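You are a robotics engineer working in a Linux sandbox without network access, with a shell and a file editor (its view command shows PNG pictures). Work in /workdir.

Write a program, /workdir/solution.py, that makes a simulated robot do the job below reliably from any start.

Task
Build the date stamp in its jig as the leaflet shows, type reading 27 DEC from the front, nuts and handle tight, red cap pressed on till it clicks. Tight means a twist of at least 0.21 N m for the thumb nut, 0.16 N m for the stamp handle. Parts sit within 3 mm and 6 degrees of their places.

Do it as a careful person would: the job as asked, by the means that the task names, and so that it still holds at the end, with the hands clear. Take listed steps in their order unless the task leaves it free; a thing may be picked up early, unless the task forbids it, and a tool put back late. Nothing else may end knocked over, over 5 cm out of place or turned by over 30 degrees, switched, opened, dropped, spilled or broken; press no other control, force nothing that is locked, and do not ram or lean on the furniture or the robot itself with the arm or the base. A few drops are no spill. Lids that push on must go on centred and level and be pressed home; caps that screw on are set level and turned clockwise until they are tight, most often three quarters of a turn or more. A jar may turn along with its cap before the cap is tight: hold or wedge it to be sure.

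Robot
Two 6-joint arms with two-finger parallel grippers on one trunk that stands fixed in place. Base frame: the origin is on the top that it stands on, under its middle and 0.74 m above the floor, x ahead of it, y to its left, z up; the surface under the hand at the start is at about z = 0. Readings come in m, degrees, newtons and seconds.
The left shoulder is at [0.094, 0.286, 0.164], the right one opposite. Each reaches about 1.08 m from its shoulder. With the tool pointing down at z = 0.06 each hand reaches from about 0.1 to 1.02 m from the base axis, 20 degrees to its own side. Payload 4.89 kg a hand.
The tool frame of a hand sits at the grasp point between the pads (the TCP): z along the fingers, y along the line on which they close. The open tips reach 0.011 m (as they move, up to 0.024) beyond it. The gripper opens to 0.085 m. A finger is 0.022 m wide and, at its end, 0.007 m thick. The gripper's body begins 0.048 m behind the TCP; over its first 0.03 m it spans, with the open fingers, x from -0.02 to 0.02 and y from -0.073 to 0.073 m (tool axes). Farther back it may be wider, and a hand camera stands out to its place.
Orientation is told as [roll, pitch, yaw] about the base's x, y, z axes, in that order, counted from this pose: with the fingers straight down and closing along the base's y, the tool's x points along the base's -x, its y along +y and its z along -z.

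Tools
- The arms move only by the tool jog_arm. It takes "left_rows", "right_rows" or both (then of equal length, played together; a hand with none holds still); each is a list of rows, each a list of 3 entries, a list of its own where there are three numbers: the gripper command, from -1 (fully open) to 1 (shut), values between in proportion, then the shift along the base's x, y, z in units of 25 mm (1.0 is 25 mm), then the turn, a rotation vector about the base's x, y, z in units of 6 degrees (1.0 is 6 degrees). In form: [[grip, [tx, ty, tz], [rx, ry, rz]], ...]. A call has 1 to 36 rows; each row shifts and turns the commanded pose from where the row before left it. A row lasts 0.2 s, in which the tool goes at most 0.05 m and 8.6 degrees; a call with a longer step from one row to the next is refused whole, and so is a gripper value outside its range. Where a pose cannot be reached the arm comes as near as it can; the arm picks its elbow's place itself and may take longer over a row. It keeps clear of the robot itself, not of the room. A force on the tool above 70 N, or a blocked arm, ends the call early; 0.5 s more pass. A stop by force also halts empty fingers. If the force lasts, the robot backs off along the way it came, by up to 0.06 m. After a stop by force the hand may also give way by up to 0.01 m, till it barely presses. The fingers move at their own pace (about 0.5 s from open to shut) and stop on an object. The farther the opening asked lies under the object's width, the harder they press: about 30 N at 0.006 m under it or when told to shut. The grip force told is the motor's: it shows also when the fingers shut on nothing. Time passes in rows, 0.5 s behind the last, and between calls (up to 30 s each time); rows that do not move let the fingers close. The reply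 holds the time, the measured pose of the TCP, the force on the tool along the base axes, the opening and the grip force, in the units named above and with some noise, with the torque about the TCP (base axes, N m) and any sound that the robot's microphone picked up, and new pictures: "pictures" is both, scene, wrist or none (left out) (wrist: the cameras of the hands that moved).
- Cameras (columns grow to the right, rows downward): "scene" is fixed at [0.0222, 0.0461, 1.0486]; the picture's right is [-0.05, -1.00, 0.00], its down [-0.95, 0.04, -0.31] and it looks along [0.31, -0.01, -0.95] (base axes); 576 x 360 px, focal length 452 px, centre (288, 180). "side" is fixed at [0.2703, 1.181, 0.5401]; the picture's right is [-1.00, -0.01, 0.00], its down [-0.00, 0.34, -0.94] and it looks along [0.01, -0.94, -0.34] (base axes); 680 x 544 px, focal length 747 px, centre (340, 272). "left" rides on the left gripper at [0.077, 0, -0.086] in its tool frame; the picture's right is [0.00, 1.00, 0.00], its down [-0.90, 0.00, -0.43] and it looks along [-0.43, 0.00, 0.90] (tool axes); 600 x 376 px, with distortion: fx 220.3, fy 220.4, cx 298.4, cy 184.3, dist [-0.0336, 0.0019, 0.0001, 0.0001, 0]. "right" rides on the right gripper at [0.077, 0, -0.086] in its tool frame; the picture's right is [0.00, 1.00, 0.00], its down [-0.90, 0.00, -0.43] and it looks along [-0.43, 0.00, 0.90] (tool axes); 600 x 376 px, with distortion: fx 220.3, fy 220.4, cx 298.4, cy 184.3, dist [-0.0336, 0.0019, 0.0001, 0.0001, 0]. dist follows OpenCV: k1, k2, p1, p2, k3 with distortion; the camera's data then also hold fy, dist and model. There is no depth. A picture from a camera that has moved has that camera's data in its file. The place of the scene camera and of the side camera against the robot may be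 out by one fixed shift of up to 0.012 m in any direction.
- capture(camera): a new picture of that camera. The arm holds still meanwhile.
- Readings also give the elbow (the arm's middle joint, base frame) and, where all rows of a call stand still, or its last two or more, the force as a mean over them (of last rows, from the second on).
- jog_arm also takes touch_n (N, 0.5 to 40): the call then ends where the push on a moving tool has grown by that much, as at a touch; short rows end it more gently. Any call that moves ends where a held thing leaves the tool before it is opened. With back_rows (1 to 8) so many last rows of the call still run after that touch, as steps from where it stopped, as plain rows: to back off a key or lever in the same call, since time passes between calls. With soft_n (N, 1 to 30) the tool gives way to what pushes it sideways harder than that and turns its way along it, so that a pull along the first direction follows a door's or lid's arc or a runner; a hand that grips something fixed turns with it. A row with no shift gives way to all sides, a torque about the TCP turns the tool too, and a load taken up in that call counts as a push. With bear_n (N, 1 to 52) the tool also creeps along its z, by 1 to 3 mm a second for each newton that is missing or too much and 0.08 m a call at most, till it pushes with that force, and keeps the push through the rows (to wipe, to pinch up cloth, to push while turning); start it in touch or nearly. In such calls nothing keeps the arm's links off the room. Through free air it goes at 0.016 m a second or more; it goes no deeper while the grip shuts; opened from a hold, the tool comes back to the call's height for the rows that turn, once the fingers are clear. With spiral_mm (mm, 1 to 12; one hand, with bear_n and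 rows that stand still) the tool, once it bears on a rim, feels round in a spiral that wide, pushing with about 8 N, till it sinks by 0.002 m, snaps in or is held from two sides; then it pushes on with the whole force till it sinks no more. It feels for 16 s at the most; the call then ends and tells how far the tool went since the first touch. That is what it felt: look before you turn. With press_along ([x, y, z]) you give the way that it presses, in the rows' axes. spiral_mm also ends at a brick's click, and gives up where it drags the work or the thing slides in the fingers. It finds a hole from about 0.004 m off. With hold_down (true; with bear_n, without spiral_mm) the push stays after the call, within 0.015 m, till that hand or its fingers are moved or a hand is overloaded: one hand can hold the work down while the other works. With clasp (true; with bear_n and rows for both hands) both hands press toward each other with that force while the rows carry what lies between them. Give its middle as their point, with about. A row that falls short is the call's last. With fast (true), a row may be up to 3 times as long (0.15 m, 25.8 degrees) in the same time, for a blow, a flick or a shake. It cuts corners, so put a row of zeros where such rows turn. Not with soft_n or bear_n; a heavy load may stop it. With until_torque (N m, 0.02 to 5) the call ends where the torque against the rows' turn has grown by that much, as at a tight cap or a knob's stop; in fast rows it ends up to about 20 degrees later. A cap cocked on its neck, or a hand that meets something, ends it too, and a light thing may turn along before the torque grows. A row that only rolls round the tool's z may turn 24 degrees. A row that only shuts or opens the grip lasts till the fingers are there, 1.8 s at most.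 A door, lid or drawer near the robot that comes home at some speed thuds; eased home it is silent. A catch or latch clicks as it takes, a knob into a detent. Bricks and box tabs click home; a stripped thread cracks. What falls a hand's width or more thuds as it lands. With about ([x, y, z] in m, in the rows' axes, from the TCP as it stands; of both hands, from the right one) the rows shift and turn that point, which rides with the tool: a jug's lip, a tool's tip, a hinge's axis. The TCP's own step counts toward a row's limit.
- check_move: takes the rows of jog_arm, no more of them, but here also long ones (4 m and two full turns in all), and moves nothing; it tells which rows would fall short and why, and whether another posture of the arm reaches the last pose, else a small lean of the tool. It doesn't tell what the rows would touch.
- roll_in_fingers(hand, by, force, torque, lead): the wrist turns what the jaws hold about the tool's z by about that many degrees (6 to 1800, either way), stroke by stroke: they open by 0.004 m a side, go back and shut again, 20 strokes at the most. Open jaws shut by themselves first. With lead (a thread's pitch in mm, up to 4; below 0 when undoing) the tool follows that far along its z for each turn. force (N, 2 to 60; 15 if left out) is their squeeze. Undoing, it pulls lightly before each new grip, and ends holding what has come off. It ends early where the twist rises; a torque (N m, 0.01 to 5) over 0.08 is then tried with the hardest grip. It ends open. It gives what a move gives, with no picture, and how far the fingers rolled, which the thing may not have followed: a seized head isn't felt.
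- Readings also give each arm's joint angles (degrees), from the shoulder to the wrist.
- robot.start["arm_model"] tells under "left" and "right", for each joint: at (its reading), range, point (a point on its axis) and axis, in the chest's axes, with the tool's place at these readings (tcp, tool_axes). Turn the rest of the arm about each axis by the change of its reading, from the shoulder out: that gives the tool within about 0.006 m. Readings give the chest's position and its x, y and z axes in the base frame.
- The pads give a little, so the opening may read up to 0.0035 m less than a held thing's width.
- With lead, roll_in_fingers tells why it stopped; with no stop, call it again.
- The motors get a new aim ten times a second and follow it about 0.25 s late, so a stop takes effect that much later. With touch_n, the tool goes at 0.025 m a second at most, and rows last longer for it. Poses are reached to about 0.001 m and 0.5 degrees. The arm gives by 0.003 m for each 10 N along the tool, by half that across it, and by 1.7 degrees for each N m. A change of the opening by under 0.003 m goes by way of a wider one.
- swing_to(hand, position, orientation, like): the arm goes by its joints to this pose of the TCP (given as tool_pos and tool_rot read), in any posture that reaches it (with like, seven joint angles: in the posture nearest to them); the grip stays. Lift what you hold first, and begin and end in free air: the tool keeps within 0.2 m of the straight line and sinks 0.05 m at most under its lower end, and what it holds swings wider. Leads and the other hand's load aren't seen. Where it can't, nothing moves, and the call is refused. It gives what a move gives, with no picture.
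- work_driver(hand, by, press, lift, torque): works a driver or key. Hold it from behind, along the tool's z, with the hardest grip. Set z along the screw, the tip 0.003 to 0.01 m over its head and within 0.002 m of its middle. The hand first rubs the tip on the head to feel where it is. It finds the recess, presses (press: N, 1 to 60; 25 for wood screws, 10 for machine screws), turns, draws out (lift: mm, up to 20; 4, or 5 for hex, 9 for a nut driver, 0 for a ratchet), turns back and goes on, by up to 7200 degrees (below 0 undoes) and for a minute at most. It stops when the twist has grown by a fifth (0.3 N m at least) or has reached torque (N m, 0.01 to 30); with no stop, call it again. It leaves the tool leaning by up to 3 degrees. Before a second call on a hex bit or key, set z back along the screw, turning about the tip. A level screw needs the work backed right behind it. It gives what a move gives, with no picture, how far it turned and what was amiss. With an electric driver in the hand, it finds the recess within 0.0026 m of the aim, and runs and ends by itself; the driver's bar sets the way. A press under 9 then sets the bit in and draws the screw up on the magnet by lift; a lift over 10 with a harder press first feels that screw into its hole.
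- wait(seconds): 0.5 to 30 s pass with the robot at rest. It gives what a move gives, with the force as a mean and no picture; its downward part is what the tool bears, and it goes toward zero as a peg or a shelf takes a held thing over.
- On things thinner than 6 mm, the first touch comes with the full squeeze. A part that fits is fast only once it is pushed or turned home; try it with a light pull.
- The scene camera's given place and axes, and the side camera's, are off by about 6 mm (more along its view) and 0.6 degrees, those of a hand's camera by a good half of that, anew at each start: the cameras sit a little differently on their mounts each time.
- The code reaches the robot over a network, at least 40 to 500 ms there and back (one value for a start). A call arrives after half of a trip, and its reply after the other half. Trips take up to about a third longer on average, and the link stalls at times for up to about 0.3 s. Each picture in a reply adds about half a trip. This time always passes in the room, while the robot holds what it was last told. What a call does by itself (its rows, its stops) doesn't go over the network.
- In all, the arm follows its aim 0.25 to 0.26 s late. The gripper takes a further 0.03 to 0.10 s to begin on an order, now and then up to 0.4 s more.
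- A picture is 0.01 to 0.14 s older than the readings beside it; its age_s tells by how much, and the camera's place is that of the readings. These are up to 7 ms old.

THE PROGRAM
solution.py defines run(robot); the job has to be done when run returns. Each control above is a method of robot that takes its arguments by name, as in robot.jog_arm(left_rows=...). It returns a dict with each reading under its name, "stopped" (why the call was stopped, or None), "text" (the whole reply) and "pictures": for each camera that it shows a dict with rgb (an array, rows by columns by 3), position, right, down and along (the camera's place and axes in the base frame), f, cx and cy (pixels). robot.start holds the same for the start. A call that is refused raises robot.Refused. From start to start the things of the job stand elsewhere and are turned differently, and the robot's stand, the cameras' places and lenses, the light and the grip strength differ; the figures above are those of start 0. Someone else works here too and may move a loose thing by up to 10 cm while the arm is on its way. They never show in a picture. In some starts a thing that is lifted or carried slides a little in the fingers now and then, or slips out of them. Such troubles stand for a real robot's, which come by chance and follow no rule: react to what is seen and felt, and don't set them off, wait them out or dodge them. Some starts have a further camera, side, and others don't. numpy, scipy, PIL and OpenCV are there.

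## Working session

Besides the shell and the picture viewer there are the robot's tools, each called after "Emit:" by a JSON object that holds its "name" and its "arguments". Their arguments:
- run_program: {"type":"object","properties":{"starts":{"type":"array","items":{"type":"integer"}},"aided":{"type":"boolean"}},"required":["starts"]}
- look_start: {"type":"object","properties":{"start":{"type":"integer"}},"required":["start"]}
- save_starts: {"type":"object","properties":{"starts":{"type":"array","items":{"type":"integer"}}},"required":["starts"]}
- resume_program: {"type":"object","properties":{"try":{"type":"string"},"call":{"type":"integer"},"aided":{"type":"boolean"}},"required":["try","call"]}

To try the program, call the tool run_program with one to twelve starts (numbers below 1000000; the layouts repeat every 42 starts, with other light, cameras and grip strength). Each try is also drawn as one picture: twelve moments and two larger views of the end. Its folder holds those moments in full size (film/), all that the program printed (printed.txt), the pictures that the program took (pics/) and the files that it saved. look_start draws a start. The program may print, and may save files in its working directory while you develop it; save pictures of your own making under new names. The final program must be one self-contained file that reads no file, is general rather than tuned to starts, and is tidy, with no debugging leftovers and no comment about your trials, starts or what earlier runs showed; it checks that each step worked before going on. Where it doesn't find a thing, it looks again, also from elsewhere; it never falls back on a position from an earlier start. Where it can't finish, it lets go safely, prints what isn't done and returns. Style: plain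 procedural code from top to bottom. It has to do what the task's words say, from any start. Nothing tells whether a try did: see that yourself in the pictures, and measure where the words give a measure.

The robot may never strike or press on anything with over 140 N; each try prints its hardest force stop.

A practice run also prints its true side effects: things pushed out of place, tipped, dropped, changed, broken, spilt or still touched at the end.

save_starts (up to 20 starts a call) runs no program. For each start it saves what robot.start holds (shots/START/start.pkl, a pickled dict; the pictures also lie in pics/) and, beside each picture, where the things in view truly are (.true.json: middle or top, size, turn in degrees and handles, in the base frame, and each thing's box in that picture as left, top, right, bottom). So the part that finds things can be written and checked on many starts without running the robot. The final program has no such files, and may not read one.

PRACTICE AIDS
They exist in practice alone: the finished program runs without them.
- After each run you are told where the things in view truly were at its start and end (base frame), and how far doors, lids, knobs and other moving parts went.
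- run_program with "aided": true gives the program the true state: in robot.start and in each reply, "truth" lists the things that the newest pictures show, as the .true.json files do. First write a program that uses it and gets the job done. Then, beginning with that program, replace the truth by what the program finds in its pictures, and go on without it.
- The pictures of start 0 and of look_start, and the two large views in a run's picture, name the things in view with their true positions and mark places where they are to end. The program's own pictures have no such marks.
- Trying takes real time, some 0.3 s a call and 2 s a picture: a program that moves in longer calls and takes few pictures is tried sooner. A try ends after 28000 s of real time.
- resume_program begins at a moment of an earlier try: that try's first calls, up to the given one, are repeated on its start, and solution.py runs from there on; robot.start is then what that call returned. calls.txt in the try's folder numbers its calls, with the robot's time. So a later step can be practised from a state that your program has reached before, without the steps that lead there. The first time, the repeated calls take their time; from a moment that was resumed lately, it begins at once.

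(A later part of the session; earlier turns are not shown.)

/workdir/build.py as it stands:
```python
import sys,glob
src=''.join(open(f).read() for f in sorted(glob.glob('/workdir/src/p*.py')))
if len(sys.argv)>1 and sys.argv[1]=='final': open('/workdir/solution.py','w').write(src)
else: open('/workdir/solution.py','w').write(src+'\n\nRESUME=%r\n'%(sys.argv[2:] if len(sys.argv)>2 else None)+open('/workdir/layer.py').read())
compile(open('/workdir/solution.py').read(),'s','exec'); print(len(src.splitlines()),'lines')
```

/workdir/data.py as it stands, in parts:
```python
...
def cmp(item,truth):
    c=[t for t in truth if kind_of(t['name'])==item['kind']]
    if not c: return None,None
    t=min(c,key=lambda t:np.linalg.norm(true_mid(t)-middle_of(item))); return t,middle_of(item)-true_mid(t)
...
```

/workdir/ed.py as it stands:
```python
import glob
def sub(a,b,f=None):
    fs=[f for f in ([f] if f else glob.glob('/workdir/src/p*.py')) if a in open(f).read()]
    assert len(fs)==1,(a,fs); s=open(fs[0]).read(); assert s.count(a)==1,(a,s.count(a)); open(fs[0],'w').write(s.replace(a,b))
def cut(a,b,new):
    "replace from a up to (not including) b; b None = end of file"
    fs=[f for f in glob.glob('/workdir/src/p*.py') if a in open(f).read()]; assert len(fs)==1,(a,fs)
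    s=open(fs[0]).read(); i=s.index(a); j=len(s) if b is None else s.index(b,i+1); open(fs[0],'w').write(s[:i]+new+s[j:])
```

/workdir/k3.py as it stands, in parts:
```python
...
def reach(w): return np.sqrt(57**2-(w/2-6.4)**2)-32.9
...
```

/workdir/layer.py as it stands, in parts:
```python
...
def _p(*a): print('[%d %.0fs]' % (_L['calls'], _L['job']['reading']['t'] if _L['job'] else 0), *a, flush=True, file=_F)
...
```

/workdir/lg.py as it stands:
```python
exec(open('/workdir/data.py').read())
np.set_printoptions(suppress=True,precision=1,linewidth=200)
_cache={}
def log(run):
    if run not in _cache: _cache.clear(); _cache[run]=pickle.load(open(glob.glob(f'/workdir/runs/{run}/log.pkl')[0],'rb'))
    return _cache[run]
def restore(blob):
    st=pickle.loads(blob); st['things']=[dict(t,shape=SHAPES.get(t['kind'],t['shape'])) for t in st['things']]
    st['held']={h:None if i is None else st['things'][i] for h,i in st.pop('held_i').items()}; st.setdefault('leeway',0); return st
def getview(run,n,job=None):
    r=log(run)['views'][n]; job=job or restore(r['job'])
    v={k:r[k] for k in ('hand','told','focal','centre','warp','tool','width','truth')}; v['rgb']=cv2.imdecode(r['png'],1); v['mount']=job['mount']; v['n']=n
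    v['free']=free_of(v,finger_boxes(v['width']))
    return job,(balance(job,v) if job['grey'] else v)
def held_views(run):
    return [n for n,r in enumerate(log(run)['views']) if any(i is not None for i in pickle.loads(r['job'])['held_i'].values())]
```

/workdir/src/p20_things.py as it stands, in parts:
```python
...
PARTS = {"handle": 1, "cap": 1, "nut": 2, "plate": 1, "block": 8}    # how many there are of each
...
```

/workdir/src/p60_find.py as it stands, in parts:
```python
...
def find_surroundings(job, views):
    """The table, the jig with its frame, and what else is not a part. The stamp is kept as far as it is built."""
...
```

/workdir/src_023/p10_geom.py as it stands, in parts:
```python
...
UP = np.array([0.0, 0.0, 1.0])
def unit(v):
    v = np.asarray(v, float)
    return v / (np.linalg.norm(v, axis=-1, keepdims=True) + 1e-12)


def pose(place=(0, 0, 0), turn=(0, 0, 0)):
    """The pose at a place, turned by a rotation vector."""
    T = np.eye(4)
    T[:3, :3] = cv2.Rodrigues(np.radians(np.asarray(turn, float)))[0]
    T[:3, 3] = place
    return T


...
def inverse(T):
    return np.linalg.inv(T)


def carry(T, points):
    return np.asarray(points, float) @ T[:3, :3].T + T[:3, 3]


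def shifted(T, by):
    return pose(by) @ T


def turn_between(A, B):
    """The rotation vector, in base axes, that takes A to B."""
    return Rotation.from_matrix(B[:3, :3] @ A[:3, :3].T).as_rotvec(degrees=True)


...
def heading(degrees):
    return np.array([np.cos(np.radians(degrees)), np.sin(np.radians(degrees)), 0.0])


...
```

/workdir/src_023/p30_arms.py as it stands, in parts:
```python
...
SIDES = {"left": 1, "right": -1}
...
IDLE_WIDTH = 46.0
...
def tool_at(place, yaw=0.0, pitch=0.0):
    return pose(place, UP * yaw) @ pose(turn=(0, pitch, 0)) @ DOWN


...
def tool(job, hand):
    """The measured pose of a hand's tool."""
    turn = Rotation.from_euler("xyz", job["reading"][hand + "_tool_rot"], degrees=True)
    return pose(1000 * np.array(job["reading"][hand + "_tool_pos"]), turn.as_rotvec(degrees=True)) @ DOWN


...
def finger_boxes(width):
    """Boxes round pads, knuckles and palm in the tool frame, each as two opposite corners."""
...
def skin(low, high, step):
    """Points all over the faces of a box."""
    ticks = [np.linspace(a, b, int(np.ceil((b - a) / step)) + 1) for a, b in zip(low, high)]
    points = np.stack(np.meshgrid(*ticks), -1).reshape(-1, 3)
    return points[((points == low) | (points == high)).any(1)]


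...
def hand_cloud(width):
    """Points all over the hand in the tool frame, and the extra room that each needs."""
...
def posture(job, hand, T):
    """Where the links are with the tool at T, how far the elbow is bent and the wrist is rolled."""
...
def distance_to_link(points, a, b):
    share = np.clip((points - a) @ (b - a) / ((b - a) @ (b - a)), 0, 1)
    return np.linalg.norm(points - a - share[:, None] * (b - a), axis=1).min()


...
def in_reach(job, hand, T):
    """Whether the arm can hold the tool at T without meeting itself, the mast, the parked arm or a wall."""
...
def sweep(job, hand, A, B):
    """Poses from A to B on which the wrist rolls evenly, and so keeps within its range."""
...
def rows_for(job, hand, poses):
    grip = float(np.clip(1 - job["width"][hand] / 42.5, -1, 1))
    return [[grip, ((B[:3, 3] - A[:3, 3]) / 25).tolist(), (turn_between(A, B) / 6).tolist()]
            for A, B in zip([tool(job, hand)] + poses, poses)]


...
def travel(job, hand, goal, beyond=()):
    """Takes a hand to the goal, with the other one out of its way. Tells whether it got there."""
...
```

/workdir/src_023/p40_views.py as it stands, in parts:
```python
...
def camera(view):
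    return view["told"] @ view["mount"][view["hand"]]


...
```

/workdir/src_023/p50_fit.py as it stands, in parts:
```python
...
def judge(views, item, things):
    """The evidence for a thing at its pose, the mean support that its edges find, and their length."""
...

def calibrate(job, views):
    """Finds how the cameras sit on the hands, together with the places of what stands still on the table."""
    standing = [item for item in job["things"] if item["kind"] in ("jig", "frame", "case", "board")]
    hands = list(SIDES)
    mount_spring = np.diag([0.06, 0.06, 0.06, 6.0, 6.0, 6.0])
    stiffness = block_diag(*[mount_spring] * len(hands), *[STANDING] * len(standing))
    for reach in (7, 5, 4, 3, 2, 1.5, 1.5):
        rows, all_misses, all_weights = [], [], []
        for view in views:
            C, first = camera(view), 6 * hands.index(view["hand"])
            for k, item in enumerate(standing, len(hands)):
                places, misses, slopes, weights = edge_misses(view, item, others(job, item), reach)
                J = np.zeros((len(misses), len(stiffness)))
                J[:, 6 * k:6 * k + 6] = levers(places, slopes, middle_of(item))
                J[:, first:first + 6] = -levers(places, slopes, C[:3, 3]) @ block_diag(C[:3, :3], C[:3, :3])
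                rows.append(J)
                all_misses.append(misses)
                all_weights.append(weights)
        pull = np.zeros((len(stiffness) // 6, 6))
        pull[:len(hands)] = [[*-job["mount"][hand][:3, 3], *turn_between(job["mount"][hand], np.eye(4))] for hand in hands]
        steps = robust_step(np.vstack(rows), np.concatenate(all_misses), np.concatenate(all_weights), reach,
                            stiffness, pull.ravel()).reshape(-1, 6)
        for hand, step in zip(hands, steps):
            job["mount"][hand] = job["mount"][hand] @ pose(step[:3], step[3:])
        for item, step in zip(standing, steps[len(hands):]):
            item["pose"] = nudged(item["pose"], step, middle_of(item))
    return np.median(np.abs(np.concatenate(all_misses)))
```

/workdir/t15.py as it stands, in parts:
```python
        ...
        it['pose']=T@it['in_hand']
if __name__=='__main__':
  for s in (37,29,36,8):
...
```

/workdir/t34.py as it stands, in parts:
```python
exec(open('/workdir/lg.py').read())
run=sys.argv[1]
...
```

View /workdir/v/cal.png

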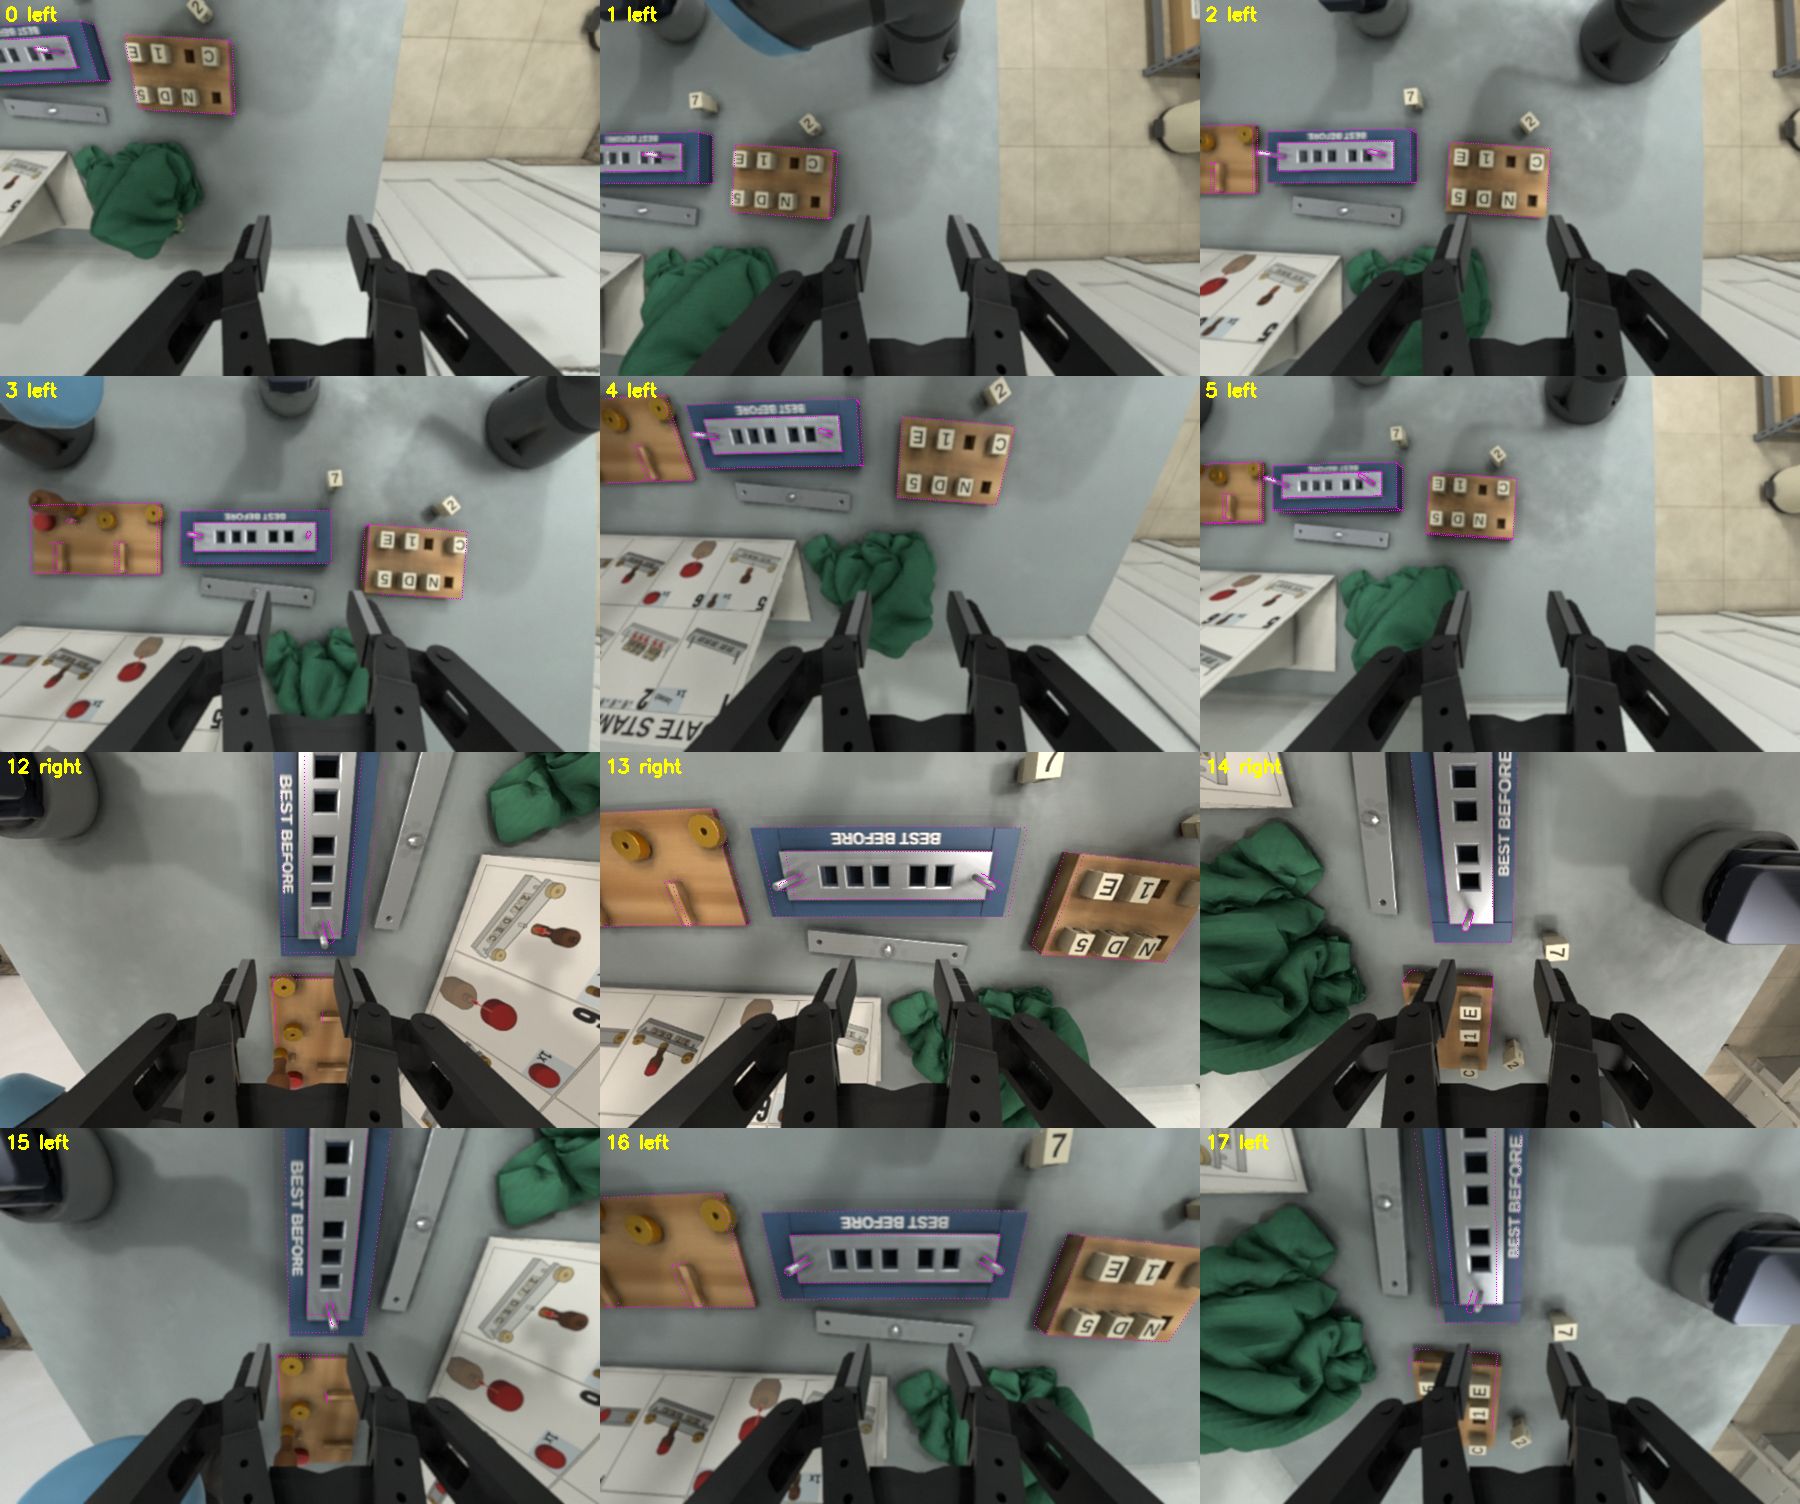

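```bash
cd /workdir && cat > t35.py <<'E'
exec(open('/workdir/lg.py').read())
import inspect as _i, re
src=open('/workdir/src/p50_fit.py').read(); src=src[src.index('def calibrate'):]
def variant(reaches):
    g=dict(globals()); exec(src.replace('(7, 5, 4, 3, 2, 1.5, 1.5)',repr(reaches)),g); return g['calibrate']
def load(run):
    L=log(run); job=restore(L['states'][0][2]); job['things']=[t for t in job['things'] if t['kind'] not in PARTS]
    V=[getview(run,n,job)[1] for n,r in enumerate(L['views']) if r['call']<=L['states'][0][1]]
    truth=list({(t['name'],tuple(t['centre'])):t for v in V for t in v['truth']}.values())
    return job,V,truth
if __name__=='__main__':
  job,V,truth=load(sys.argv[1])
  for reaches in ((7,5,4,3,2,1.5,1.5),(14,10,7,5,4,3,2,1.5,1.5),(16,12,10,8,7,5,4,3,2,1.5,1.5),(10,10,7,7,5,4,3,2,1.5,1.5)):
    for h in SIDES: job['mount'][h]=np.eye(4)
    job['things']=[]; t0=time.time(); find_surroundings(job,V[:12]); t1=time.time()
    r=variant(reaches)(job,V)
    print(reaches,'%.2f'%r,'%.1f %.1f'%(t1-t0,time.time()-t1),[(m[:3,3],turn_between(np.eye(4),m)) for m in job['mount'].values()],[cmp(it,truth)[1] for it in job['things'][:4]])
E
python3 t35.py 029_start167
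```

```text
(7, 5, 4, 3, 2, 1.5, 1.5) 0.35 1.7 2.1 [(array([-1.7,  0.3, -2. ]), array([ 0. , -0.3,  0.3])), (array([-0.6,  5.1,  0.7]), array([-0. ,  0.2, -0. ]))] [array([ 2.9,  3.4, -0. ]), array([2.9, 3.8, 2.5]), array([ 2.7, -2.7, -0.5]), array([ 3.5,  3.4, -0. ])]
(14, 10, 7, 5, 4, 3, 2, 1.5, 1.5) 0.26 1.6 2.3 [(array([-5.6, -1.9, -3.2]), array([ 0.1, -0.2,  0.3])), (array([ 1.8,  2.3, -0.1]), array([-0. ,  0.2, -0. ]))] [array([-0. ,  0.3, -0. ]), array([0. , 0.2, 2.5]), array([-0.1,  0. , -0.5]), array([0.3, 0.5, 0. ])]
(16, 12, 10, 8, 7, 5, 4, 3, 2, 1.5, 1.5) 0.26 1.4 2.7 [(array([-5.6, -1.9, -3.2]), array([ 0.1, -0.2,  0.3])), (array([ 1.8,  2.3, -0.1]), array([-0. ,  0.2, -0. ]))] [array([-0. ,  0.3, -0. ]), array([0. , 0.2, 2.5]), array([-0.1,  0. , -0.5]), array([0.3, 0.5, 0. ])]
(10, 10, 7, 7, 5, 4, 3, 2, 1.5, 1.5) 0.26 1.5 2.4 [(array([-5.6, -1.9, -3.2]), array([ 0.1, -0.2,  0.3])), (array([ 1.8,  2.3, -0.1]), array([-0. ,  0.2, -0. ]))] [array([-0. ,  0.3, -0. ]), array([0. , 0.2, 2.5]), array([-0.1,  0. , -0.5]), array([0.3, 0.5, 0. ])]
```

```bash
cd /workdir && cat > t36.py <<'E'
exec(open('/workdir/t35.py').read().split("if __name__")[0])
rng=np.random.default_rng(int(sys.argv[1]))
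SCH=[(7,5,4,3,2,1.5,1.5),(14,10,7,5,4,3,2,1.5,1.5),(18,14,12,10,8,7,5,4,3,2,1.5,1.5)]
F=[variant(s) for s in SCH]
for pat in sys.argv[2:]:
  for run in sorted(os.path.basename(p) for p in glob.glob('/workdir/runs/'+pat+'*')):
    job,V,truth=load(run); F[1](job,V)
    ref=job['things'][1]['pose'][:3,3].copy(); cams=[camera(v) for v in V]; o=run
    for k in range(3):
        M={h:pose(rng.normal(size=3)*5,rng.normal(size=3)*0.45) for h in SIDES}
        for v,C in zip(V,cams): v['told']=C@inverse(M[v['hand']])
        for h in SIDES: job['mount'][h]=np.eye(4)
        job['things']=[]; job['table']={"left": np.inf, "right": -np.inf, "back": np.inf}; find_surroundings(job,V[:12]); th=[dict(t) for t in job['things']]; o+=' | n%d'%len(th)
        for f in F:
            for h in SIDES: job['mount'][h]=np.eye(4)
            job['things']=[dict(t) for t in th]; r=f(job,V)
            e=max(np.linalg.norm(job['mount'][h][:2,3]-M[h][:2,3]) for h in SIDES); ev=[judge([v],job['things'][1],[])['support'] for v in V[12:]]
            o+=' %.1f(%.2f %.2f)'%(e,r,min(ev))
    print(o,flush=True)
E
(python3 t36.py 1 025_ 029_start167 029_start166 > v/a.txt &  python3 t36.py 2 026_ 029_start162 029_start165 > v/b.txt; wait); cat v/a.txt v/b.txt
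```

```text
Still running in the background as job /tmp/bash_jobs.1000/a3fe04542c91 (pid 7213).
```

```bash
cd /workdir && sed -n '/==== step type block 7/,$p' runs/029_start166/log.txt | cut -c1-250 | head -70; cat why.py
```

```text
[119 140s] ==== step type block 7 real 190 cpu 20
[119 140s] == install type block 7
[119 140s]  plan cpu 0.0 left direct=False plain=False w24 open42 cost8.8 lean 35 roll -42 grip [15.1  0.  41.2]
[125 146s]  sight v[28, 29] block7 at [166.  362.6  20. ] tilt 0 s0.70 m0.90  ERR [-0.   0.6 -0. ] tilt 0 dyaw -0.4 cpu 0.3
[125 146s]  plan cpu 0.0 left direct=False plain=False w24 open42 cost8.7 lean 35 roll -42 grip [15.1  0.  41.2]
[126 146s]    short: left hand would fall short: row 6 (row 6: the arm would meet the robot's body; short by 0.022 m and 0.0 degrees; no clear posture reaches the last pose from her
[127 146s]    short: left hand would fall short: row 10 (row 10: the arm would meet the robot's body; short by 0.031 m and 0.0 degrees; no clear posture reaches the last pose from h
[128 146s]    short: left hand would fall short: row 12 (row 12: the arm would meet the robot's body; short by 0.033 m and 0.0 degrees; no clear posture reaches the last pose from h
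[129 146s]    short: left hand would fall short: row 14 (row 14: the arm would meet the robot's body; short by 0.03 m and 0.0 degrees; no clear posture reaches the last pose from he
[129 146s]    route left [186.9 314.6  94.4] None cpu 0.1
[129 146s]  plan cpu 0.2 left direct=False plain=False w24 open40 cost11.8 lean 55 roll -24 grip [16.8  0.  41.8]
[130 146s]    short: left hand would fall short: row 6, 7 (row 6: the arm would meet the robot's body; short by 0.006 m and 0.0 degrees; no clear posture reaches the last pose from 
[131 146s]    short: left hand would fall short: row 11 (row 11: the arm would meet the robot's body; short by 0.035 m and 0.0 degrees; no clear posture reaches the last pose from h
[132 146s]    short: left hand would fall short: row 13 (row 13: the arm would meet the robot's body; short by 0.029 m and 0.0 degrees; no clear posture reaches the last pose from h
[133 146s]    short: left hand would fall short: row 15, 16 (row 15: the arm would meet the robot's body; short by 0.007 m and 0.0 degrees; no clear posture reaches the last pose fr
[133 146s]    route left [194.  298.4  79.1] None cpu 0.1
[133 146s]  plan cpu 0.1 left direct=False plain=False w24 open36 cost11.9 lean 35 roll 137 grip [11.8 -0.  46.8]
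[134 146s]    short: left hand would fall short: row 26, 27 (row 26: the arm would meet the robot's body; short by 0.01 m and 0.0 degrees; no clear posture reaches the last pose fro
[135 146s]    short: left hand would fall short: row 30, 31 (row 30: the arm would meet the robot's body; short by 0.013 m and 0.0 degrees; no clear posture reaches the last pose fr
[136 146s]    short: left hand would fall short: row 32, 33 (row 32: the arm would meet the robot's body; short by 0.006 m and 0.0 degrees; no clear posture reaches the last pose fr
[137 146s]    short: left hand would fall short: row 34, 35 (row 34: the arm would meet the robot's body; short by 0.007 m and 0.0 degrees; no clear posture reaches the last pose fr
[137 146s]    route left [185.6 317.7 100.1] None cpu 0.2
[137 146s]  plan cpu 0.1 None
[137 146s]  plan cpu 0.1 None
[137 146s] grasp raised no hand gets at the block
[146 154s] search_near cpu 3 [166.  362.6  20. ] ['blockE at [239.8 182.8  26.3] tilt 0 s0.87 m0.93', 'blockN at [311.3 247.9  26.2] tilt 0 s0.82 m0.89', 'blockC at [258.5 295.2  26.2] tilt 0 s0.81 m0.92', 'block1 at [246.  220.3  26.2] tilt 0 s0.81 
[146 154s]  plan cpu 0.1 None
[152 165s]  sight v[33, 34] block7 at [165.5 362.3  20. ] tilt 0 s0.77 m0.89  ERR [-0.5  0.3 -0. ] tilt 0 dyaw 0.1 cpu 0.2
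[152 165s]  plan cpu 0.1 None
[152 165s]  plan cpu 0.1 None
[152 165s] grasp raised no hand gets at the block
[190 192s] survey cpu 11 {'left': 609, 'right': -633, 'back': 655} views 47
[190 192s]        jig at [259.5  -5.1  14. ] tilt 0 s0.00  ERR [-0.5 -0.1 -0. ] tilt 0
[190 192s]        frame at [259.6  -4.6  50.5] tilt 0 s0.00  ERR [-0.4  0.4  2.5] tilt 0 dyaw -0.2
[190 192s]        block2 at [259.1  47.8  34. ] tilt 0 s0.78 m0.94  ERR [ 0.1 -0.2  0. ] tilt 0 dyaw -0.1
[190 192s]        board at [ 257.  -283.8   10.5] tilt 0 s0.72  ERR [-1.   0.2 -0.5] tilt 0
[190 192s]        case at [278.5 234.2  13. ] tilt 0 s0.75  ERR [-0.5  0.2  0. ] tilt 0
[190 192s]        leaflet at [ 538.9 -256.8  132.5] tilt 0 s0.60  ERR [ 0.9 -1.8 -0.5] tilt 0
[190 192s]        handle at [ 228.8 -315.1   44.9] tilt 0 s0.66  ERR [-0.2 -0.1 -0.1] tilt 0
[190 192s]        cap at [ 233.6 -394.5   15. ] tilt 0 s0.89  ERR [-0.4 -0.5 -1. ] tilt 0
[190 192s]        nut at [ 241.9 -240.2   15.5] tilt 0 s0.81  ERR [-1.1 -0.2 -0.5] tilt 0
[190 192s]        nut at [ 222.7 -197.2   15.5] tilt 0 s0.81  ERR [-0.3 -0.2 -0.5] tilt 0
[190 192s]        plate at [ 350.  -336.7   17.9] tilt 0 s0.75  ERR [-2.   0.3  1.9] tilt 5 dyaw -0.3
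[190 192s]        block5 at [298.8 172.9  26.4] tilt 0 s0.83 m0.91  ERR [-0.2 -0.1  0.4] tilt 0 dyaw -0.1
[190 192s]        blockN at [311.2 247.9  26.1] tilt 0 s0.80 m0.87  ERR [-0.8 -0.1  0.1] tilt 0 dyaw 0.5
[190 192s]        block1 at [245.8 220.3  26. ] tilt 0 s0.80 m0.91  ERR [-0.2  0.3  0. ] tilt 0 dyaw -0.4
[190 192s]        blockD at [304.9 210.5  26.1] tilt 0 s0.79 m0.91  ERR [-1.1 -0.5  0.1] tilt 0 dyaw 0.0
[190 192s]        blockE at [239.8 182.8  26.3] tilt 0 s0.79 m0.89  ERR [-0.2 -0.2  0.3] tilt 0 dyaw -0.1
[190 192s]        blockC at [258.3 295.3  26. ] tilt 0 s0.78 m0.91  ERR [-0.7  0.3 -0. ] tilt 0 dyaw -0.1
[190 192s]        block7 at [165.5 362.3  20. ] tilt 0 s0.74 m0.79  ERR [-0.5  0.3  0. ] tilt 0 dyaw -0.2
[190 192s]  plan cpu 0.1 None
[198 211s]  sight v[47, 48] block7 at [165.3 362.1  20. ] tilt 0 s0.76 m0.85  ERR [-0.7  0.1 -0. ] tilt 0 dyaw -0.2 cpu 0.2
[198 211s]  plan cpu 0.1 None
[198 211s]  plan cpu 0.1 None
[198 211s] grasp raised no hand gets at the block
[207 219s] search_near cpu 3 [165.3 362.1  20. ] ['blockN at [311.2 247.9  26.1] tilt 0 s0.80 m0.87', 'block1 at [245.8 220.3  26. ] tilt 0 s0.80 m0.91', 'blockE at [239.8 182.8  26.3] tilt 0 s0.79 m0.89', 'blockC at [258.3 295.3  26. ] tilt 0 s0.78 
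[207 219s]  plan cpu 0.1 None
[213 230s]  sight v[52, 53] block7 at [165.4 362.1  20. ] tilt 0 s0.76 m0.88  ERR [-0.6  0.1 -0. ] tilt 0 dyaw 0.1 cpu 0.2
[213 230s]  plan cpu 0.1 None
[213 230s]  plan cpu 0.1 None
[213 230s] grasp raised no hand gets at the block
[251 258s] survey cpu 11 {'left': 609, 'right': -633, 'back': 655} views 66
[251 258s]        jig at [259.5  -5.1  14. ] tilt 0 s0.00  ERR [-0.5 -0.1 -0. ] tilt 0
[251 258s]        frame at [259.6  -4.6  50.5] tilt 0 s0.00  ERR [-0.4  0.4  2.5] tilt 0 dyaw -0.2
[251 258s]        block2 at [259.1  47.8  34. ] tilt 0 s0.78 m0.94  ERR [ 0.1 -0.2  0. ] tilt 0 dyaw -0.1
[251 258s]        board at [ 257.  -283.9   10.5] tilt 0 s0.71  ERR [-1.   0.1 -0.5] tilt 0
[251 258s]        case at [278.5 234.   13. ] tilt 0 s0.76  ERR [-0.5  0.   0. ] tilt 0
[251 258s]        leaflet at [ 539.  -257.9  132.5] tilt 0 s0.60  ERR [ 1.  -2.9 -0.5] tilt 0
[251 258s]        handle at [ 228.7 -315.2   44.6] tilt 0 s0.66  ERR [-0.3 -0.2 -0.4] tilt 0
[251 258s]        cap at [ 233.5 -394.4   14.9] tilt 0 s0.88  ERR [-0.5 -0.4 -1.1] tilt 0
def why(job,hand,T):
    arm = posture(job, hand, T); chain = arm["chain"]; o=[]
    if arm["offset"] < 145: o.append('off%.0f'%arm['offset'])
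    if not 15 < arm["bend"] < 156: o.append('bend%.0f'%arm['bend'])
    if abs(arm["roll"]) > 168: o.append('roll')
    points = carry(T, hand_cloud(IDLE_WIDTH)[0][::5])
    if min(points[:, 1].min() - 20, chain[2:, 1].min() - 80) < job["table"]["right"]: o.append('wall%.0f'%(min(points[:, 1].min() - 20, chain[2:, 1].min() - 80)-job['table']['right']))
    if chain[:, 2].max() > 630: o.append('high')
    for k, least in ((0, 102), (1, 92), (2, 92), (4, 55)):
        d=distance_to_link(points, chain[k], chain[k + 1])
        if d<=least: o.append('L%d:%.0f'%(k,d-least))
    return o
```

```bash
cd /workdir && cat v/a.txt v/b.txt; grep -h "short:" runs/*/log.txt | sed 's/.*(row [0-9]*: //; s/; short by.*//' | sort | uniq -c; cat k3.py | head -60; ls runs/029_start166; sed -n '124,128p' runs/029_start166/calls.txt | cut -c1-300
```

```text
025_start133 | n6 0.0(0.21 0.83) 0.0(0.21 0.83) 0.0(0.21 0.83) | n6 0.0(0.21 0.83) 0.0(0.21 0.83) 0.0(0.21 0.83) | n6 13.4(0.34 0.29) 13.2(0.34 0.30) 0.0(0.21 0.83)
025_start135 | n6 2.8(0.29 0.36) 0.0(0.26 0.85) 0.0(0.26 0.85) | n6 0.0(0.26 0.85) 0.0(0.26 0.85) 0.0(0.26 0.85) | n6 0.0(0.26 0.85) 0.0(0.26 0.85) 0.0(0.26 0.85)
025_start136 | n6 0.0(0.21 0.83) 0.0(0.21 0.83) 0.0(0.21 0.83) | n6 0.0(0.21 0.83) 0.0(0.21 0.83) 0.0(0.21 0.83) | n6 0.0(0.21 0.83) 0.0(0.21 0.83) 0.0(0.21 0.83)
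025_start137 | n6 0.0(0.22 0.86) 0.0(0.22 0.86) 0.0(0.22 0.86) | n6 10.9(0.47 0.31) 0.0(0.22 0.86) 0.0(0.22 0.86) | n6 8.7(0.40 0.47) 0.0(0.22 0.86) 0.0(0.22 0.86)
025_start138 | n6 0.0(0.25 0.78) 0.0(0.25 0.78) 0.0(0.25 0.78) | n6 0.0(0.25 0.78) 0.0(0.25 0.78) 0.0(0.25 0.78) | n6 0.0(0.25 0.78) 0.0(0.25 0.78) 0.0(0.25 0.78)
025_start139 | n6 0.1(0.20 0.84) 0.1(0.20 0.84) 0.1(0.20 0.84) | n6 7.7(0.27 0.33) 7.8(0.27 0.33) 0.0(0.20 0.84) | n6 0.0(0.20 0.84) 0.0(0.20 0.84) 0.0(0.20 0.84)
025_start141 | n6 0.0(0.21 0.86) 0.0(0.21 0.86) 0.0(0.21 0.86) | n6 0.0(0.21 0.86) 0.0(0.21 0.86) 0.0(0.21 0.86) | n6 5.2(0.28 0.36) 0.0(0.21 0.86) 0.0(0.21 0.86)
025_start142 | n6 0.0(0.20 0.83) 0.0(0.20 0.83) 0.0(0.20 0.83) | n6 0.0(0.20 0.83) 0.0(0.20 0.83) 0.0(0.20 0.83) | n6 0.0(0.20 0.83) 0.0(0.20 0.83) 0.0(0.20 0.83)
029_start167 | n6 9.6(0.39 0.26) 0.0(0.26 0.81) 0.0(0.26 0.81) | n6 0.0(0.26 0.81) 0.0(0.26 0.81) 0.0(0.26 0.81) | n6 12.5(0.50 0.31) 8.1(0.32 0.32) 0.0(0.26 0.81)
026_start143 | n6 0.0(0.20 0.86) 0.0(0.20 0.86) 0.0(0.20 0.87) | n6 0.0(0.20 0.86) 0.0(0.20 0.86) 0.0(0.20 0.86) | n6 12.0(0.51 0.34) 0.0(0.20 0.87) 0.0(0.20 0.87)
026_start144 | n6 0.0(0.25 0.85) 0.0(0.25 0.85) 0.0(0.25 0.85) | n6 6.7(0.34 0.45) 0.0(0.25 0.85) 0.0(0.25 0.85) | n6 0.0(0.25 0.85) 0.0(0.25 0.85) 0.0(0.25 0.85)
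026_start145 | n6 0.0(0.20 0.84) 0.0(0.20 0.84) 0.0(0.20 0.84) | n6 0.0(0.20 0.84) 0.0(0.20 0.84) 0.0(0.20 0.84) | n6 0.0(0.20 0.84) 0.0(0.20 0.84) 0.0(0.20 0.84)
026_start147 | n6 0.0(0.22 0.74) 0.0(0.22 0.74) 0.0(0.22 0.74) | n6 0.0(0.22 0.74) 0.0(0.22 0.74) 0.0(0.22 0.74) | n6 3.7(0.29 0.28) 0.0(0.22 0.74) 0.0(0.22 0.74)
026_start148 | n6 8.3(0.30 0.34) 8.3(0.30 0.34) 0.1(0.25 0.89) | n6 0.0(0.25 0.89) 0.0(0.25 0.89) 0.0(0.25 0.89) | n6 0.0(0.25 0.89) 0.0(0.25 0.89) 0.0(0.25 0.89)
026_start149 | n6 10.7(0.53 0.31) 8.7(0.36 0.33) 0.0(0.27 0.79) | n6 0.0(0.27 0.79) 0.0(0.27 0.79) 0.0(0.27 0.79) | n6 0.0(0.27 0.79) 0.0(0.27 0.79) 0.0(0.27 0.79)
026_start150 | n4 9.3(0.44 0.00) 0.6(0.21 0.00) 0.7(0.21 0.00) | n6 12.8(0.51 0.34) 0.1(0.21 0.87) 0.1(0.21 0.87) | n6 8.5(0.42 0.41) 0.0(0.21 0.87) 0.0(0.21 0.87)
026_start151 | n6 0.0(0.20 0.88) 0.0(0.20 0.88) 0.0(0.20 0.88) | n6 0.0(0.20 0.88) 0.0(0.20 0.88) 0.0(0.20 0.88) | n6 8.4(0.27 0.35) 0.0(0.20 0.88) 0.0(0.20 0.88)
029_start162 | n6 9.8(0.48 0.27) 0.0(0.24 0.85) 0.1(0.24 0.85) | n6 13.2(0.33 0.23) 0.0(0.24 0.85) 0.0(0.24 0.85) | n6 6.0(0.33 0.40) 0.0(0.24 0.85) 0.0(0.24 0.85)
      1 [421 456s]    short: right hand would fall short: row 1, 2, 3, 4, 5, 6, 7, 8, 9, 10, 11, 12, 13, 14, 15, 16, 17, 18, 19, 20, 21, 22, 23, 24, 25, 26, 27, 28, 29, 30, 31, 32, 33 (row 
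      2 the a
      1 the arm would
      1 the arm would m
      1 the arm would me
      1 the arm would meet t
      1 the arm would meet the o
      1 the arm would meet the other
      1 the arm would meet the other 
      1 the arm would meet the other ar
    501 the arm would meet the other arm
      1 the arm would meet the other arm; s
      1 the arm would meet the other arm; sh
      1 the arm would meet the other arm; short
      2 the arm would meet the other arm; short 
      1 the arm would meet the ro
    426 the arm would meet the robot's body
      1 the arm would meet the robot's body; 
from k1 import *
def reach(w): return np.sqrt(57**2-(w/2-6.4)**2)-32.9
def skin(x0,x1,y0,y1,z0,z1,step):
    ax=[np.linspace(a,b,int(np.ceil((b-a)/step))+1) for a,b in((x0,x1),(y0,y1),(z0,z1))]
    P=np.stack(np.meshgrid(*ax),-1).reshape(-1,3); return P[((P==[x0,y0,z0])|(P==[x1,y1,z1])).any(1)]
w=42.5;t=reach(w)
cl=dict(fing=np.vstack([skin(-11,11,-w/2-13,w/2+13,t-40,t,12),skin(-19,19,-w/2-31,w/2+31,-92,t-42,20)]),body=np.vstack([ring(38,z,8) for z in range(-100,-243,-35)]+[skin(-57,-30,-20,20,-120,-83,40)]),cam=skin(62,100,-20,20,-118,-75,40))
D,last=load()
def seg(p,a,b):
    t=np.clip((p-a)@(b-a)/((b-a)@(b-a)),0,1); return np.linalg.norm(p-a-t[:,None]*(b-a),axis=1).min()
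names=None;F=[];Y=[];G=[]
allc=np.vstack(list(cl.values()))
for k,(h,P,i,why) in enumerate(D):
    for j,T in enumerate(P):
        if i is not None and j>i: break
        if j==i and 'body' not in why: break
        a=arm(h,T); S=a['B']+138*a['v']; E2=a['E']+138*a['v']; p=carry(T,allc); wr=np.vstack([np.linspace(a['W'],a['P5'],4),np.linspace(a['P5'],a['P4'],4)])
        f=dict(bend=180-a['bend'],base=seg(p,a['B']*[1,1,0],a['B']),sh=seg(p,a['B'],S),sh2=seg(p,S,S+50*a['v']),up=seg(p,S,E2),fore=seg(p,a['E'],a['P4']),mast=seg(p,np.zeros(3),UP*1000),mastw=seg(wr,np.zeros(3),UP*1000))
        F.append(list(f.values())); Y.append(j==i); G.append(k); names=list(f)
F=np.array(F);Y=np.array(Y)
print(names); print('min over free',F[~Y].min(0).round(0)); print('1%',np.percentile(F[~Y],0.3,axis=0).round(0))
th=np.percentile(F[~Y],0.1,axis=0)
E=F[Y]-th; print(np.sort(E.min(1)).round(0))
for e,f in zip(E,F[Y]):
    if e.min()>6: print(f.round(0))
calls.txt
film
film.png
log.pkl
log.txt
pics
printed.txt
solution.py
124 145.5 s jog_arm
125 145.6 s capture
126 146.0 s check_move
127 146.1 s check_move
128 146.1 s check_move
```

```bash
cd /workdir && cat > e1.py <<'E'
from ed import *
sub("    for reach in (7, 5, 4, 3, 2, 1.5, 1.5):\n        rows, all_misses","    for reach in (18, 14, 12, 10, 8, 7, 5, 4, 3, 2, 1.5, 1.5):\n        rows, all_misses")
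E
python3 e1.py; cat > exp6.py <<'E'
rng = np.random.default_rng(1); out = []
def margins(hand, T):
    arm = posture(job, hand, T); ch = arm['chain']; pts = carry(T, hand_cloud(IDLE_WIDTH)[0][::5])
    return arm, [distance_to_link(pts, ch[k], ch[k + 1]) - l for k, l in ((0, 102), (1, 92), (2, 92), (4, 55))] + [(156 - arm['bend']) * 5]
raw = job['robot']._r
for hand, side in SIDES.items():
    print(travel(job, hand, tool_at((300, side * 380, 200))))
    n = 0; t0 = _tm.time()
    while n < 600:
        r, a = rng.uniform(85, 190), rng.uniform(-110, 70)
        p = job['shoulder'][hand] * (1, 1, 0) + r * heading(side * a) + UP * rng.uniform(15, 60)
        T = pose(turn=rng.uniform(0, 60) * heading(rng.uniform(0, 360))) @ tool_at((0, 0, 0), rng.uniform(-180, 180)); T[:3, 3] = p
        arm, m = margins(hand, T)
        if arm['offset'] < 140 or abs(arm['roll']) > 168 or not -22 < min(m) < 30 or arm['chain'][4:, 0].min() < -150: continue
        outward = unit((p - job['shoulder'][hand]) * (1, 1, 0))
        A = shifted(T, 90 * outward + 30 * UP)
        way = sweep(job, hand, tool(job, hand), A)[::-1][::3][::-1] + [shifted(T, s * (3 * outward + UP)) for s in (20, 12, 8, 4, 0)]
        try: txt = raw.check_move(**{hand + '_rows': rows_for(job, hand, way)})['text']
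        except raw.Refused as e: txt = 'REF ' + str(e)
        out.append((hand, way, txt)); n += 1
        if n < 6: print(np.round(m), len(way), txt)
    _p(hand, _tm.time() - t0)
_pk.dump(out, open('reach.pkl', 'wb'))
E
python3 build.py dev 029_start166 119 exp6.py
```

```text
1880 lines
```

Emit:
{"name": "resume_program", "arguments": {"try": "029_start166", "call": 119}}

```text
start 166: the program ran to its end; ended at 242 s after 1206 calls; force stops 0; side effects: none; picture: runs/030_start166/film.png
truly, at the start (base frame, m): type block letter c middle [0.259, 0.295, 0.026], turned -99.0 degrees; type block seven middle [0.166, 0.362, 0.02], turned -66.0 degrees; type block letter e middle [0.24, 0.183, 0.026], turned -99.0 degrees; type block two middle [0.386, 0.192, 0.02], turned -39.0 degrees; type block letter d middle [0.306, 0.211, 0.026], turned -99.0 degrees; stamp top plate middle [0.352, -0.337, 0.016], turned 125.0 degrees; thumb nut middle [0.223, -0.197, 0.016], turned -87.0 degrees; thumb nut middle [0.243, -0.24, 0.016], turned -9.0 degrees; stamp handle middle [0.229, -0.315, 0.045], turned -87.0 degrees; red handle cap middle [0.234, -0.394, 0.016], turned 82.0 degrees; date stamp leaflet middle [0.538, -0.255, 0.133], turned -87.0 degrees; green staff t-shirt middle [0.507, 0.143, 0.044]; type block letter n middle [0.312, 0.248, 0.026], turned -99.0 degrees; type block five middle [0.299, 0.173, 0.026], turned -99.0 degrees; type case middle [0.279, 0.234, 0.013], turned -99.0 degrees; type block one middle [0.246, 0.22, 0.026], turned -99.0 degrees
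truly, at the end (base frame, m): type block letter c middle [0.259, 0.295, 0.026], turned -99.0 degrees; type block seven middle [0.166, 0.362, 0.02], turned -66.0 degrees; type block letter e middle [0.24, 0.183, 0.026], turned -99.0 degrees; type block two middle [0.259, 0.047, 0.034], turned -90.0 degrees; type block letter d middle [0.306, 0.211, 0.026], turned -99.0 degrees; stamp top plate middle [0.352, -0.337, 0.016], turned 125.0 degrees; thumb nut middle [0.223, -0.197, 0.016], turned -87.0 degrees; thumb nut middle [0.243, -0.24, 0.016], turned -9.0 degrees; stamp handle middle [0.229, -0.315, 0.045], turned -87.0 degrees; red handle cap middle [0.234, -0.394, 0.016], turned 82.0 degrees; stamp parts board middle [0.258, -0.284, 0.011], turned -87.0 degrees; date stamp leaflet middle [0.538, -0.255, 0.133], turned -87.0 degrees; type block letter n middle [0.312, 0.248, 0.026], turned -99.0 degrees; type case middle [0.279, 0.234, 0.013], turned -99.0 degrees; type block one middle [0.246, 0.22, 0.026], turned -99.0 degrees; type block five middle [0.299, 0.173, 0.026], turned -99.0 degrees
True
[-1. 51. 76. 23. 48.] 9 every row is in reach
[ 41.  42.  47.  72. -18.] 13 left hand would fall short: row 13 (row 13: the arm would meet the robot's body; short by 0.003 m and 0.0 degrees; no clear posture reaches the last pose from here; it does with the tool turned by [8.0, -12.0, -4.0] degrees about the base axes)
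[-21.   4.  27.  61.  34.] 8 left hand would fall short: row 7, 8 (row 7: the arm would meet the robot's body; short by 0.014 m and 0.0 degrees; no clear posture reaches the last pose from here)
[ -3. -14.   2.  78.  -1.] 9 left hand would fall short: row 9 (row 9: the arm would meet the robot's body; short by 0.003 m and 0.0 degrees; no clear posture reaches the last pose from here; it does with the tool turned by [-10.0, 11.0, -3.0] degrees about the base axes)
[18. 40. 51. 74. 11.] 11 every row is in reach
True
[ 26.  13.  13.  72. -20.] 13 right hand would fall short: row 13 (row 13: the arm would meet the robot's body; short by 0.009 m and 0.0 degrees; no clear posture reaches the last pose from here; it does with the tool turned by [-10.0, -11.0, 4.0] degrees about the base axes)
[23. 61. 66. 64. 75.] 11 every row is in reach
[-22.  25.  33.  65.  40.] 15 right hand would fall short: row 14, 15 (row 14: the arm would meet the robot's body; short by 0.005 m and 0.0 degrees; no clear posture reaches the last pose from here)
[  3.  17.  47.  34. -13.] 8 every row is in reach
[28. 46. 68. 57. 12.] 19 right hand would fall short: row 5, 6, 7, 8 (row 5: the arm would meet the robot's body; short by 0.015 m and 10.0 degrees; another posture of the arm reaches the last pose)
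```

```bash
cd /workdir && cat > k4.py <<'E'
exec(open('/workdir/lg.py').read())
import re
job=restore(log('029_start166')['states'][1][2]); 
D=pickle.load(open('/workdir/runs/030_start166/reach.pkl','rb'))
S=[]
for hand,way,txt in D:
    n=len(way); m=re.search(r'\(row (\d+): (.*?); short by ([\d.]+) m and ([\d.]+)',txt)
    if txt.startswith('REF'): continue
    if m is None: S+=[(hand,T,0.0,'') for T in way[-2:]]; continue
    i=int(m.group(1))-1
    if i<n-4: continue
    if 'body' in m.group(2): S+=[(hand,way[i-1],0.0,''),(hand,way[i],1000*float(m.group(3)),txt)]
print(len(S),sum(s[2]>0 for s in S))
def groups(T,ch):
    fb=finger_boxes(46.)
    g={'pad':np.vstack([skin(l,h,8) for l,h in fb if h[0]<12]),'knu':np.vstack([skin(l,h,14) for l,h in fb[1:] if h[0]>=12]),
       'body':np.vstack([[(0,0,z)] for z in range(-70,-243,-10)]),'con':skin((-57, -20, -120), (-30, 20, -83), 20),'cam':skin((62, -20, -118), (100, 20, -75), 20)}
    g={k:carry(T,v) for k,v in g.items()}
    g['w2']=np.linspace(ch[6],ch[7],6); g['w1']=np.linspace(ch[5],ch[6],6); g['fore']=np.linspace(ch[4],ch[5],16)
    return g
def feats(hand,T):
    arm=posture(job,hand,T); ch=arm['chain']; f={'bend':(180-arm['bend'])*5}
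    L={'foot':(ch[0],ch[0]+UP*20),'base':(ch[0],ch[1]),'sh':(ch[1],ch[2]),'up':(ch[2],ch[3]),'fa':(ch[4],ch[5]),'mast':(np.zeros(3),UP*1000)}
    for k,p in groups(T,ch).items():
        for l,(a,b) in L.items():
            if l=='fa' and k in ('w1','fore','w2') or k=='fore' and l=='up': continue
            f[k+'-'+l]=distance_to_link(p,a,b)
    return f
if __name__=='__main__':
  F=[feats(h,T) for h,T,_,_ in S]; names=list(F[0]); F=np.array([list(f.values()) for f in F]); Y=np.array([s[2] for s in S])
  th=np.sort(F[Y==0],0)[1]; E=F[Y>0]-th
  for n,t,c,c2 in zip(names,th,(E<0).sum(0),((E<0)&((E<0).sum(1)==1)[:,None]).sum(0)): 
    if c: print(n,round(t),c,c2)
  print(np.sort(E.min(1)).round(0))
  ok=np.array([in_reach(job,h,T) for h,T,_,_ in S]); print('model: false free',(ok&(Y>0)).sum(),'false hit',(~ok&(Y==0)).sum(), 'of free',(Y==0).sum())
E
python3 k4.py
```

```text
2154 299
bend 102 37 0
pad-foot 80 4 0
pad-base 80 6 2
pad-sh 96 6 1
pad-up 96 5 0
knu-foot 98 5 2
knu-base 84 8 4
knu-sh 76 19 2
knu-up 79 26 9
body-foot 158 2 0
body-base 149 4 0
body-sh 131 7 0
body-up 131 6 0
con-foot 148 3 0
con-base 108 7 2
con-sh 82 19 2
con-up 83 17 0
cam-foot 121 2 0
cam-base 75 3 1
cam-sh 61 5 1
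cam-up 71 7 4
w2-foot 280 1 0
w2-base 200 37 0
w2-sh 148 37 0
w2-up 137 37 0
w1-foot 245 1 0
w1-base 148 37 0
w1-sh 148 37 0
w1-up 137 37 0
fore-foot 245 1 0
fore-base 148 37 0
fore-sh 148 37 0
fore-mast 150 4 1
[-31. -19. -18. -14. -13. -12. -12. -12. -12. -12. -11. -10.  -9.  -9.  -9.  -8.  -8.  -8.  -8.  -8.  -8.  -8.  -7.  -7.  -7.  -7.  -7.  -7.  -7.  -6.  -6.  -6.  -5.  -5.  -5.  -5.  -5.  -5.  -5.
  -5.  -5.  -5.  -5.  -4.  -4.  -4.  -4.  -4.  -4.  -4.  -4.  -4.  -3.  -3.  -3.  -3.  -3.  -3.  -3.  -3.  -3.  -3.  -3.  -3.  -3.  -3.  -3.  -3.  -3.  -2.  -2.  -2.  -2.  -2.  -2.  -2.  -2.  -2.
  -2.  -2.  -2.  -2.  -2.  -2.  -2.  -2.  -2.  -2.  -2.  -1.  -1.  -1.  -1.  -1.  -1.  -1.  -1.  -1.  -1.  -1.  -1.  -0.  -0.  -0.  -0.  -0.  -0.  -0.  -0.   0.   0.   0.   0.   0.   0.   0.   0.
   0.   0.   1.   1.   1.   1.   1.   1.   1.   2.   2.   2.   2.   2.   2.   2.   2.   2.   2.   2.   3.   3.   3.   3.   3.   3.   3.   3.   3.   3.   3.   3.   3.   3.   3.   3.   3.   4.   4.
   4.   4.   4.   4.   4.   4.   4.   4.   4.   4.   4.   4.   5.   5.   5.   5.   5.   5.   5.   5.   5.   5.   5.   6.   6.   6.   6.   6.   6.   6.   6.   6.   7.   7.   7.   7.   7.   7.   7.
   7.   7.   7.   7.   7.   7.   7.   7.   7.   8.   8.   8.   8.   8.   8.   8.   8.   8.   8.   8.   8.   8.   8.   8.   8.   9.   9.   9.   9.   9.   9.   9.   9.   9.   9.   9.  10.  10.  10.
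  10.  10.  10.  10.  10.  10.  10.  11.  11.  11.  11.  11.  12.  12.  12.  12.  12.  12.  12.  12.  13.  13.  13.  13.  13.  13.  13.  13.  13.  13.  13.  14.  14.  14.  14.  14.  14.  15.  15.
  15.  15.  15.  15.  16.  16.  16.  16.  16.  16.  17.  17.  17.  17.  17.  17.  18.  18.  18.  18.  19.  19.  19.  19.  19.  20.]
model: false free 6 false hit 754 of free 1855
```

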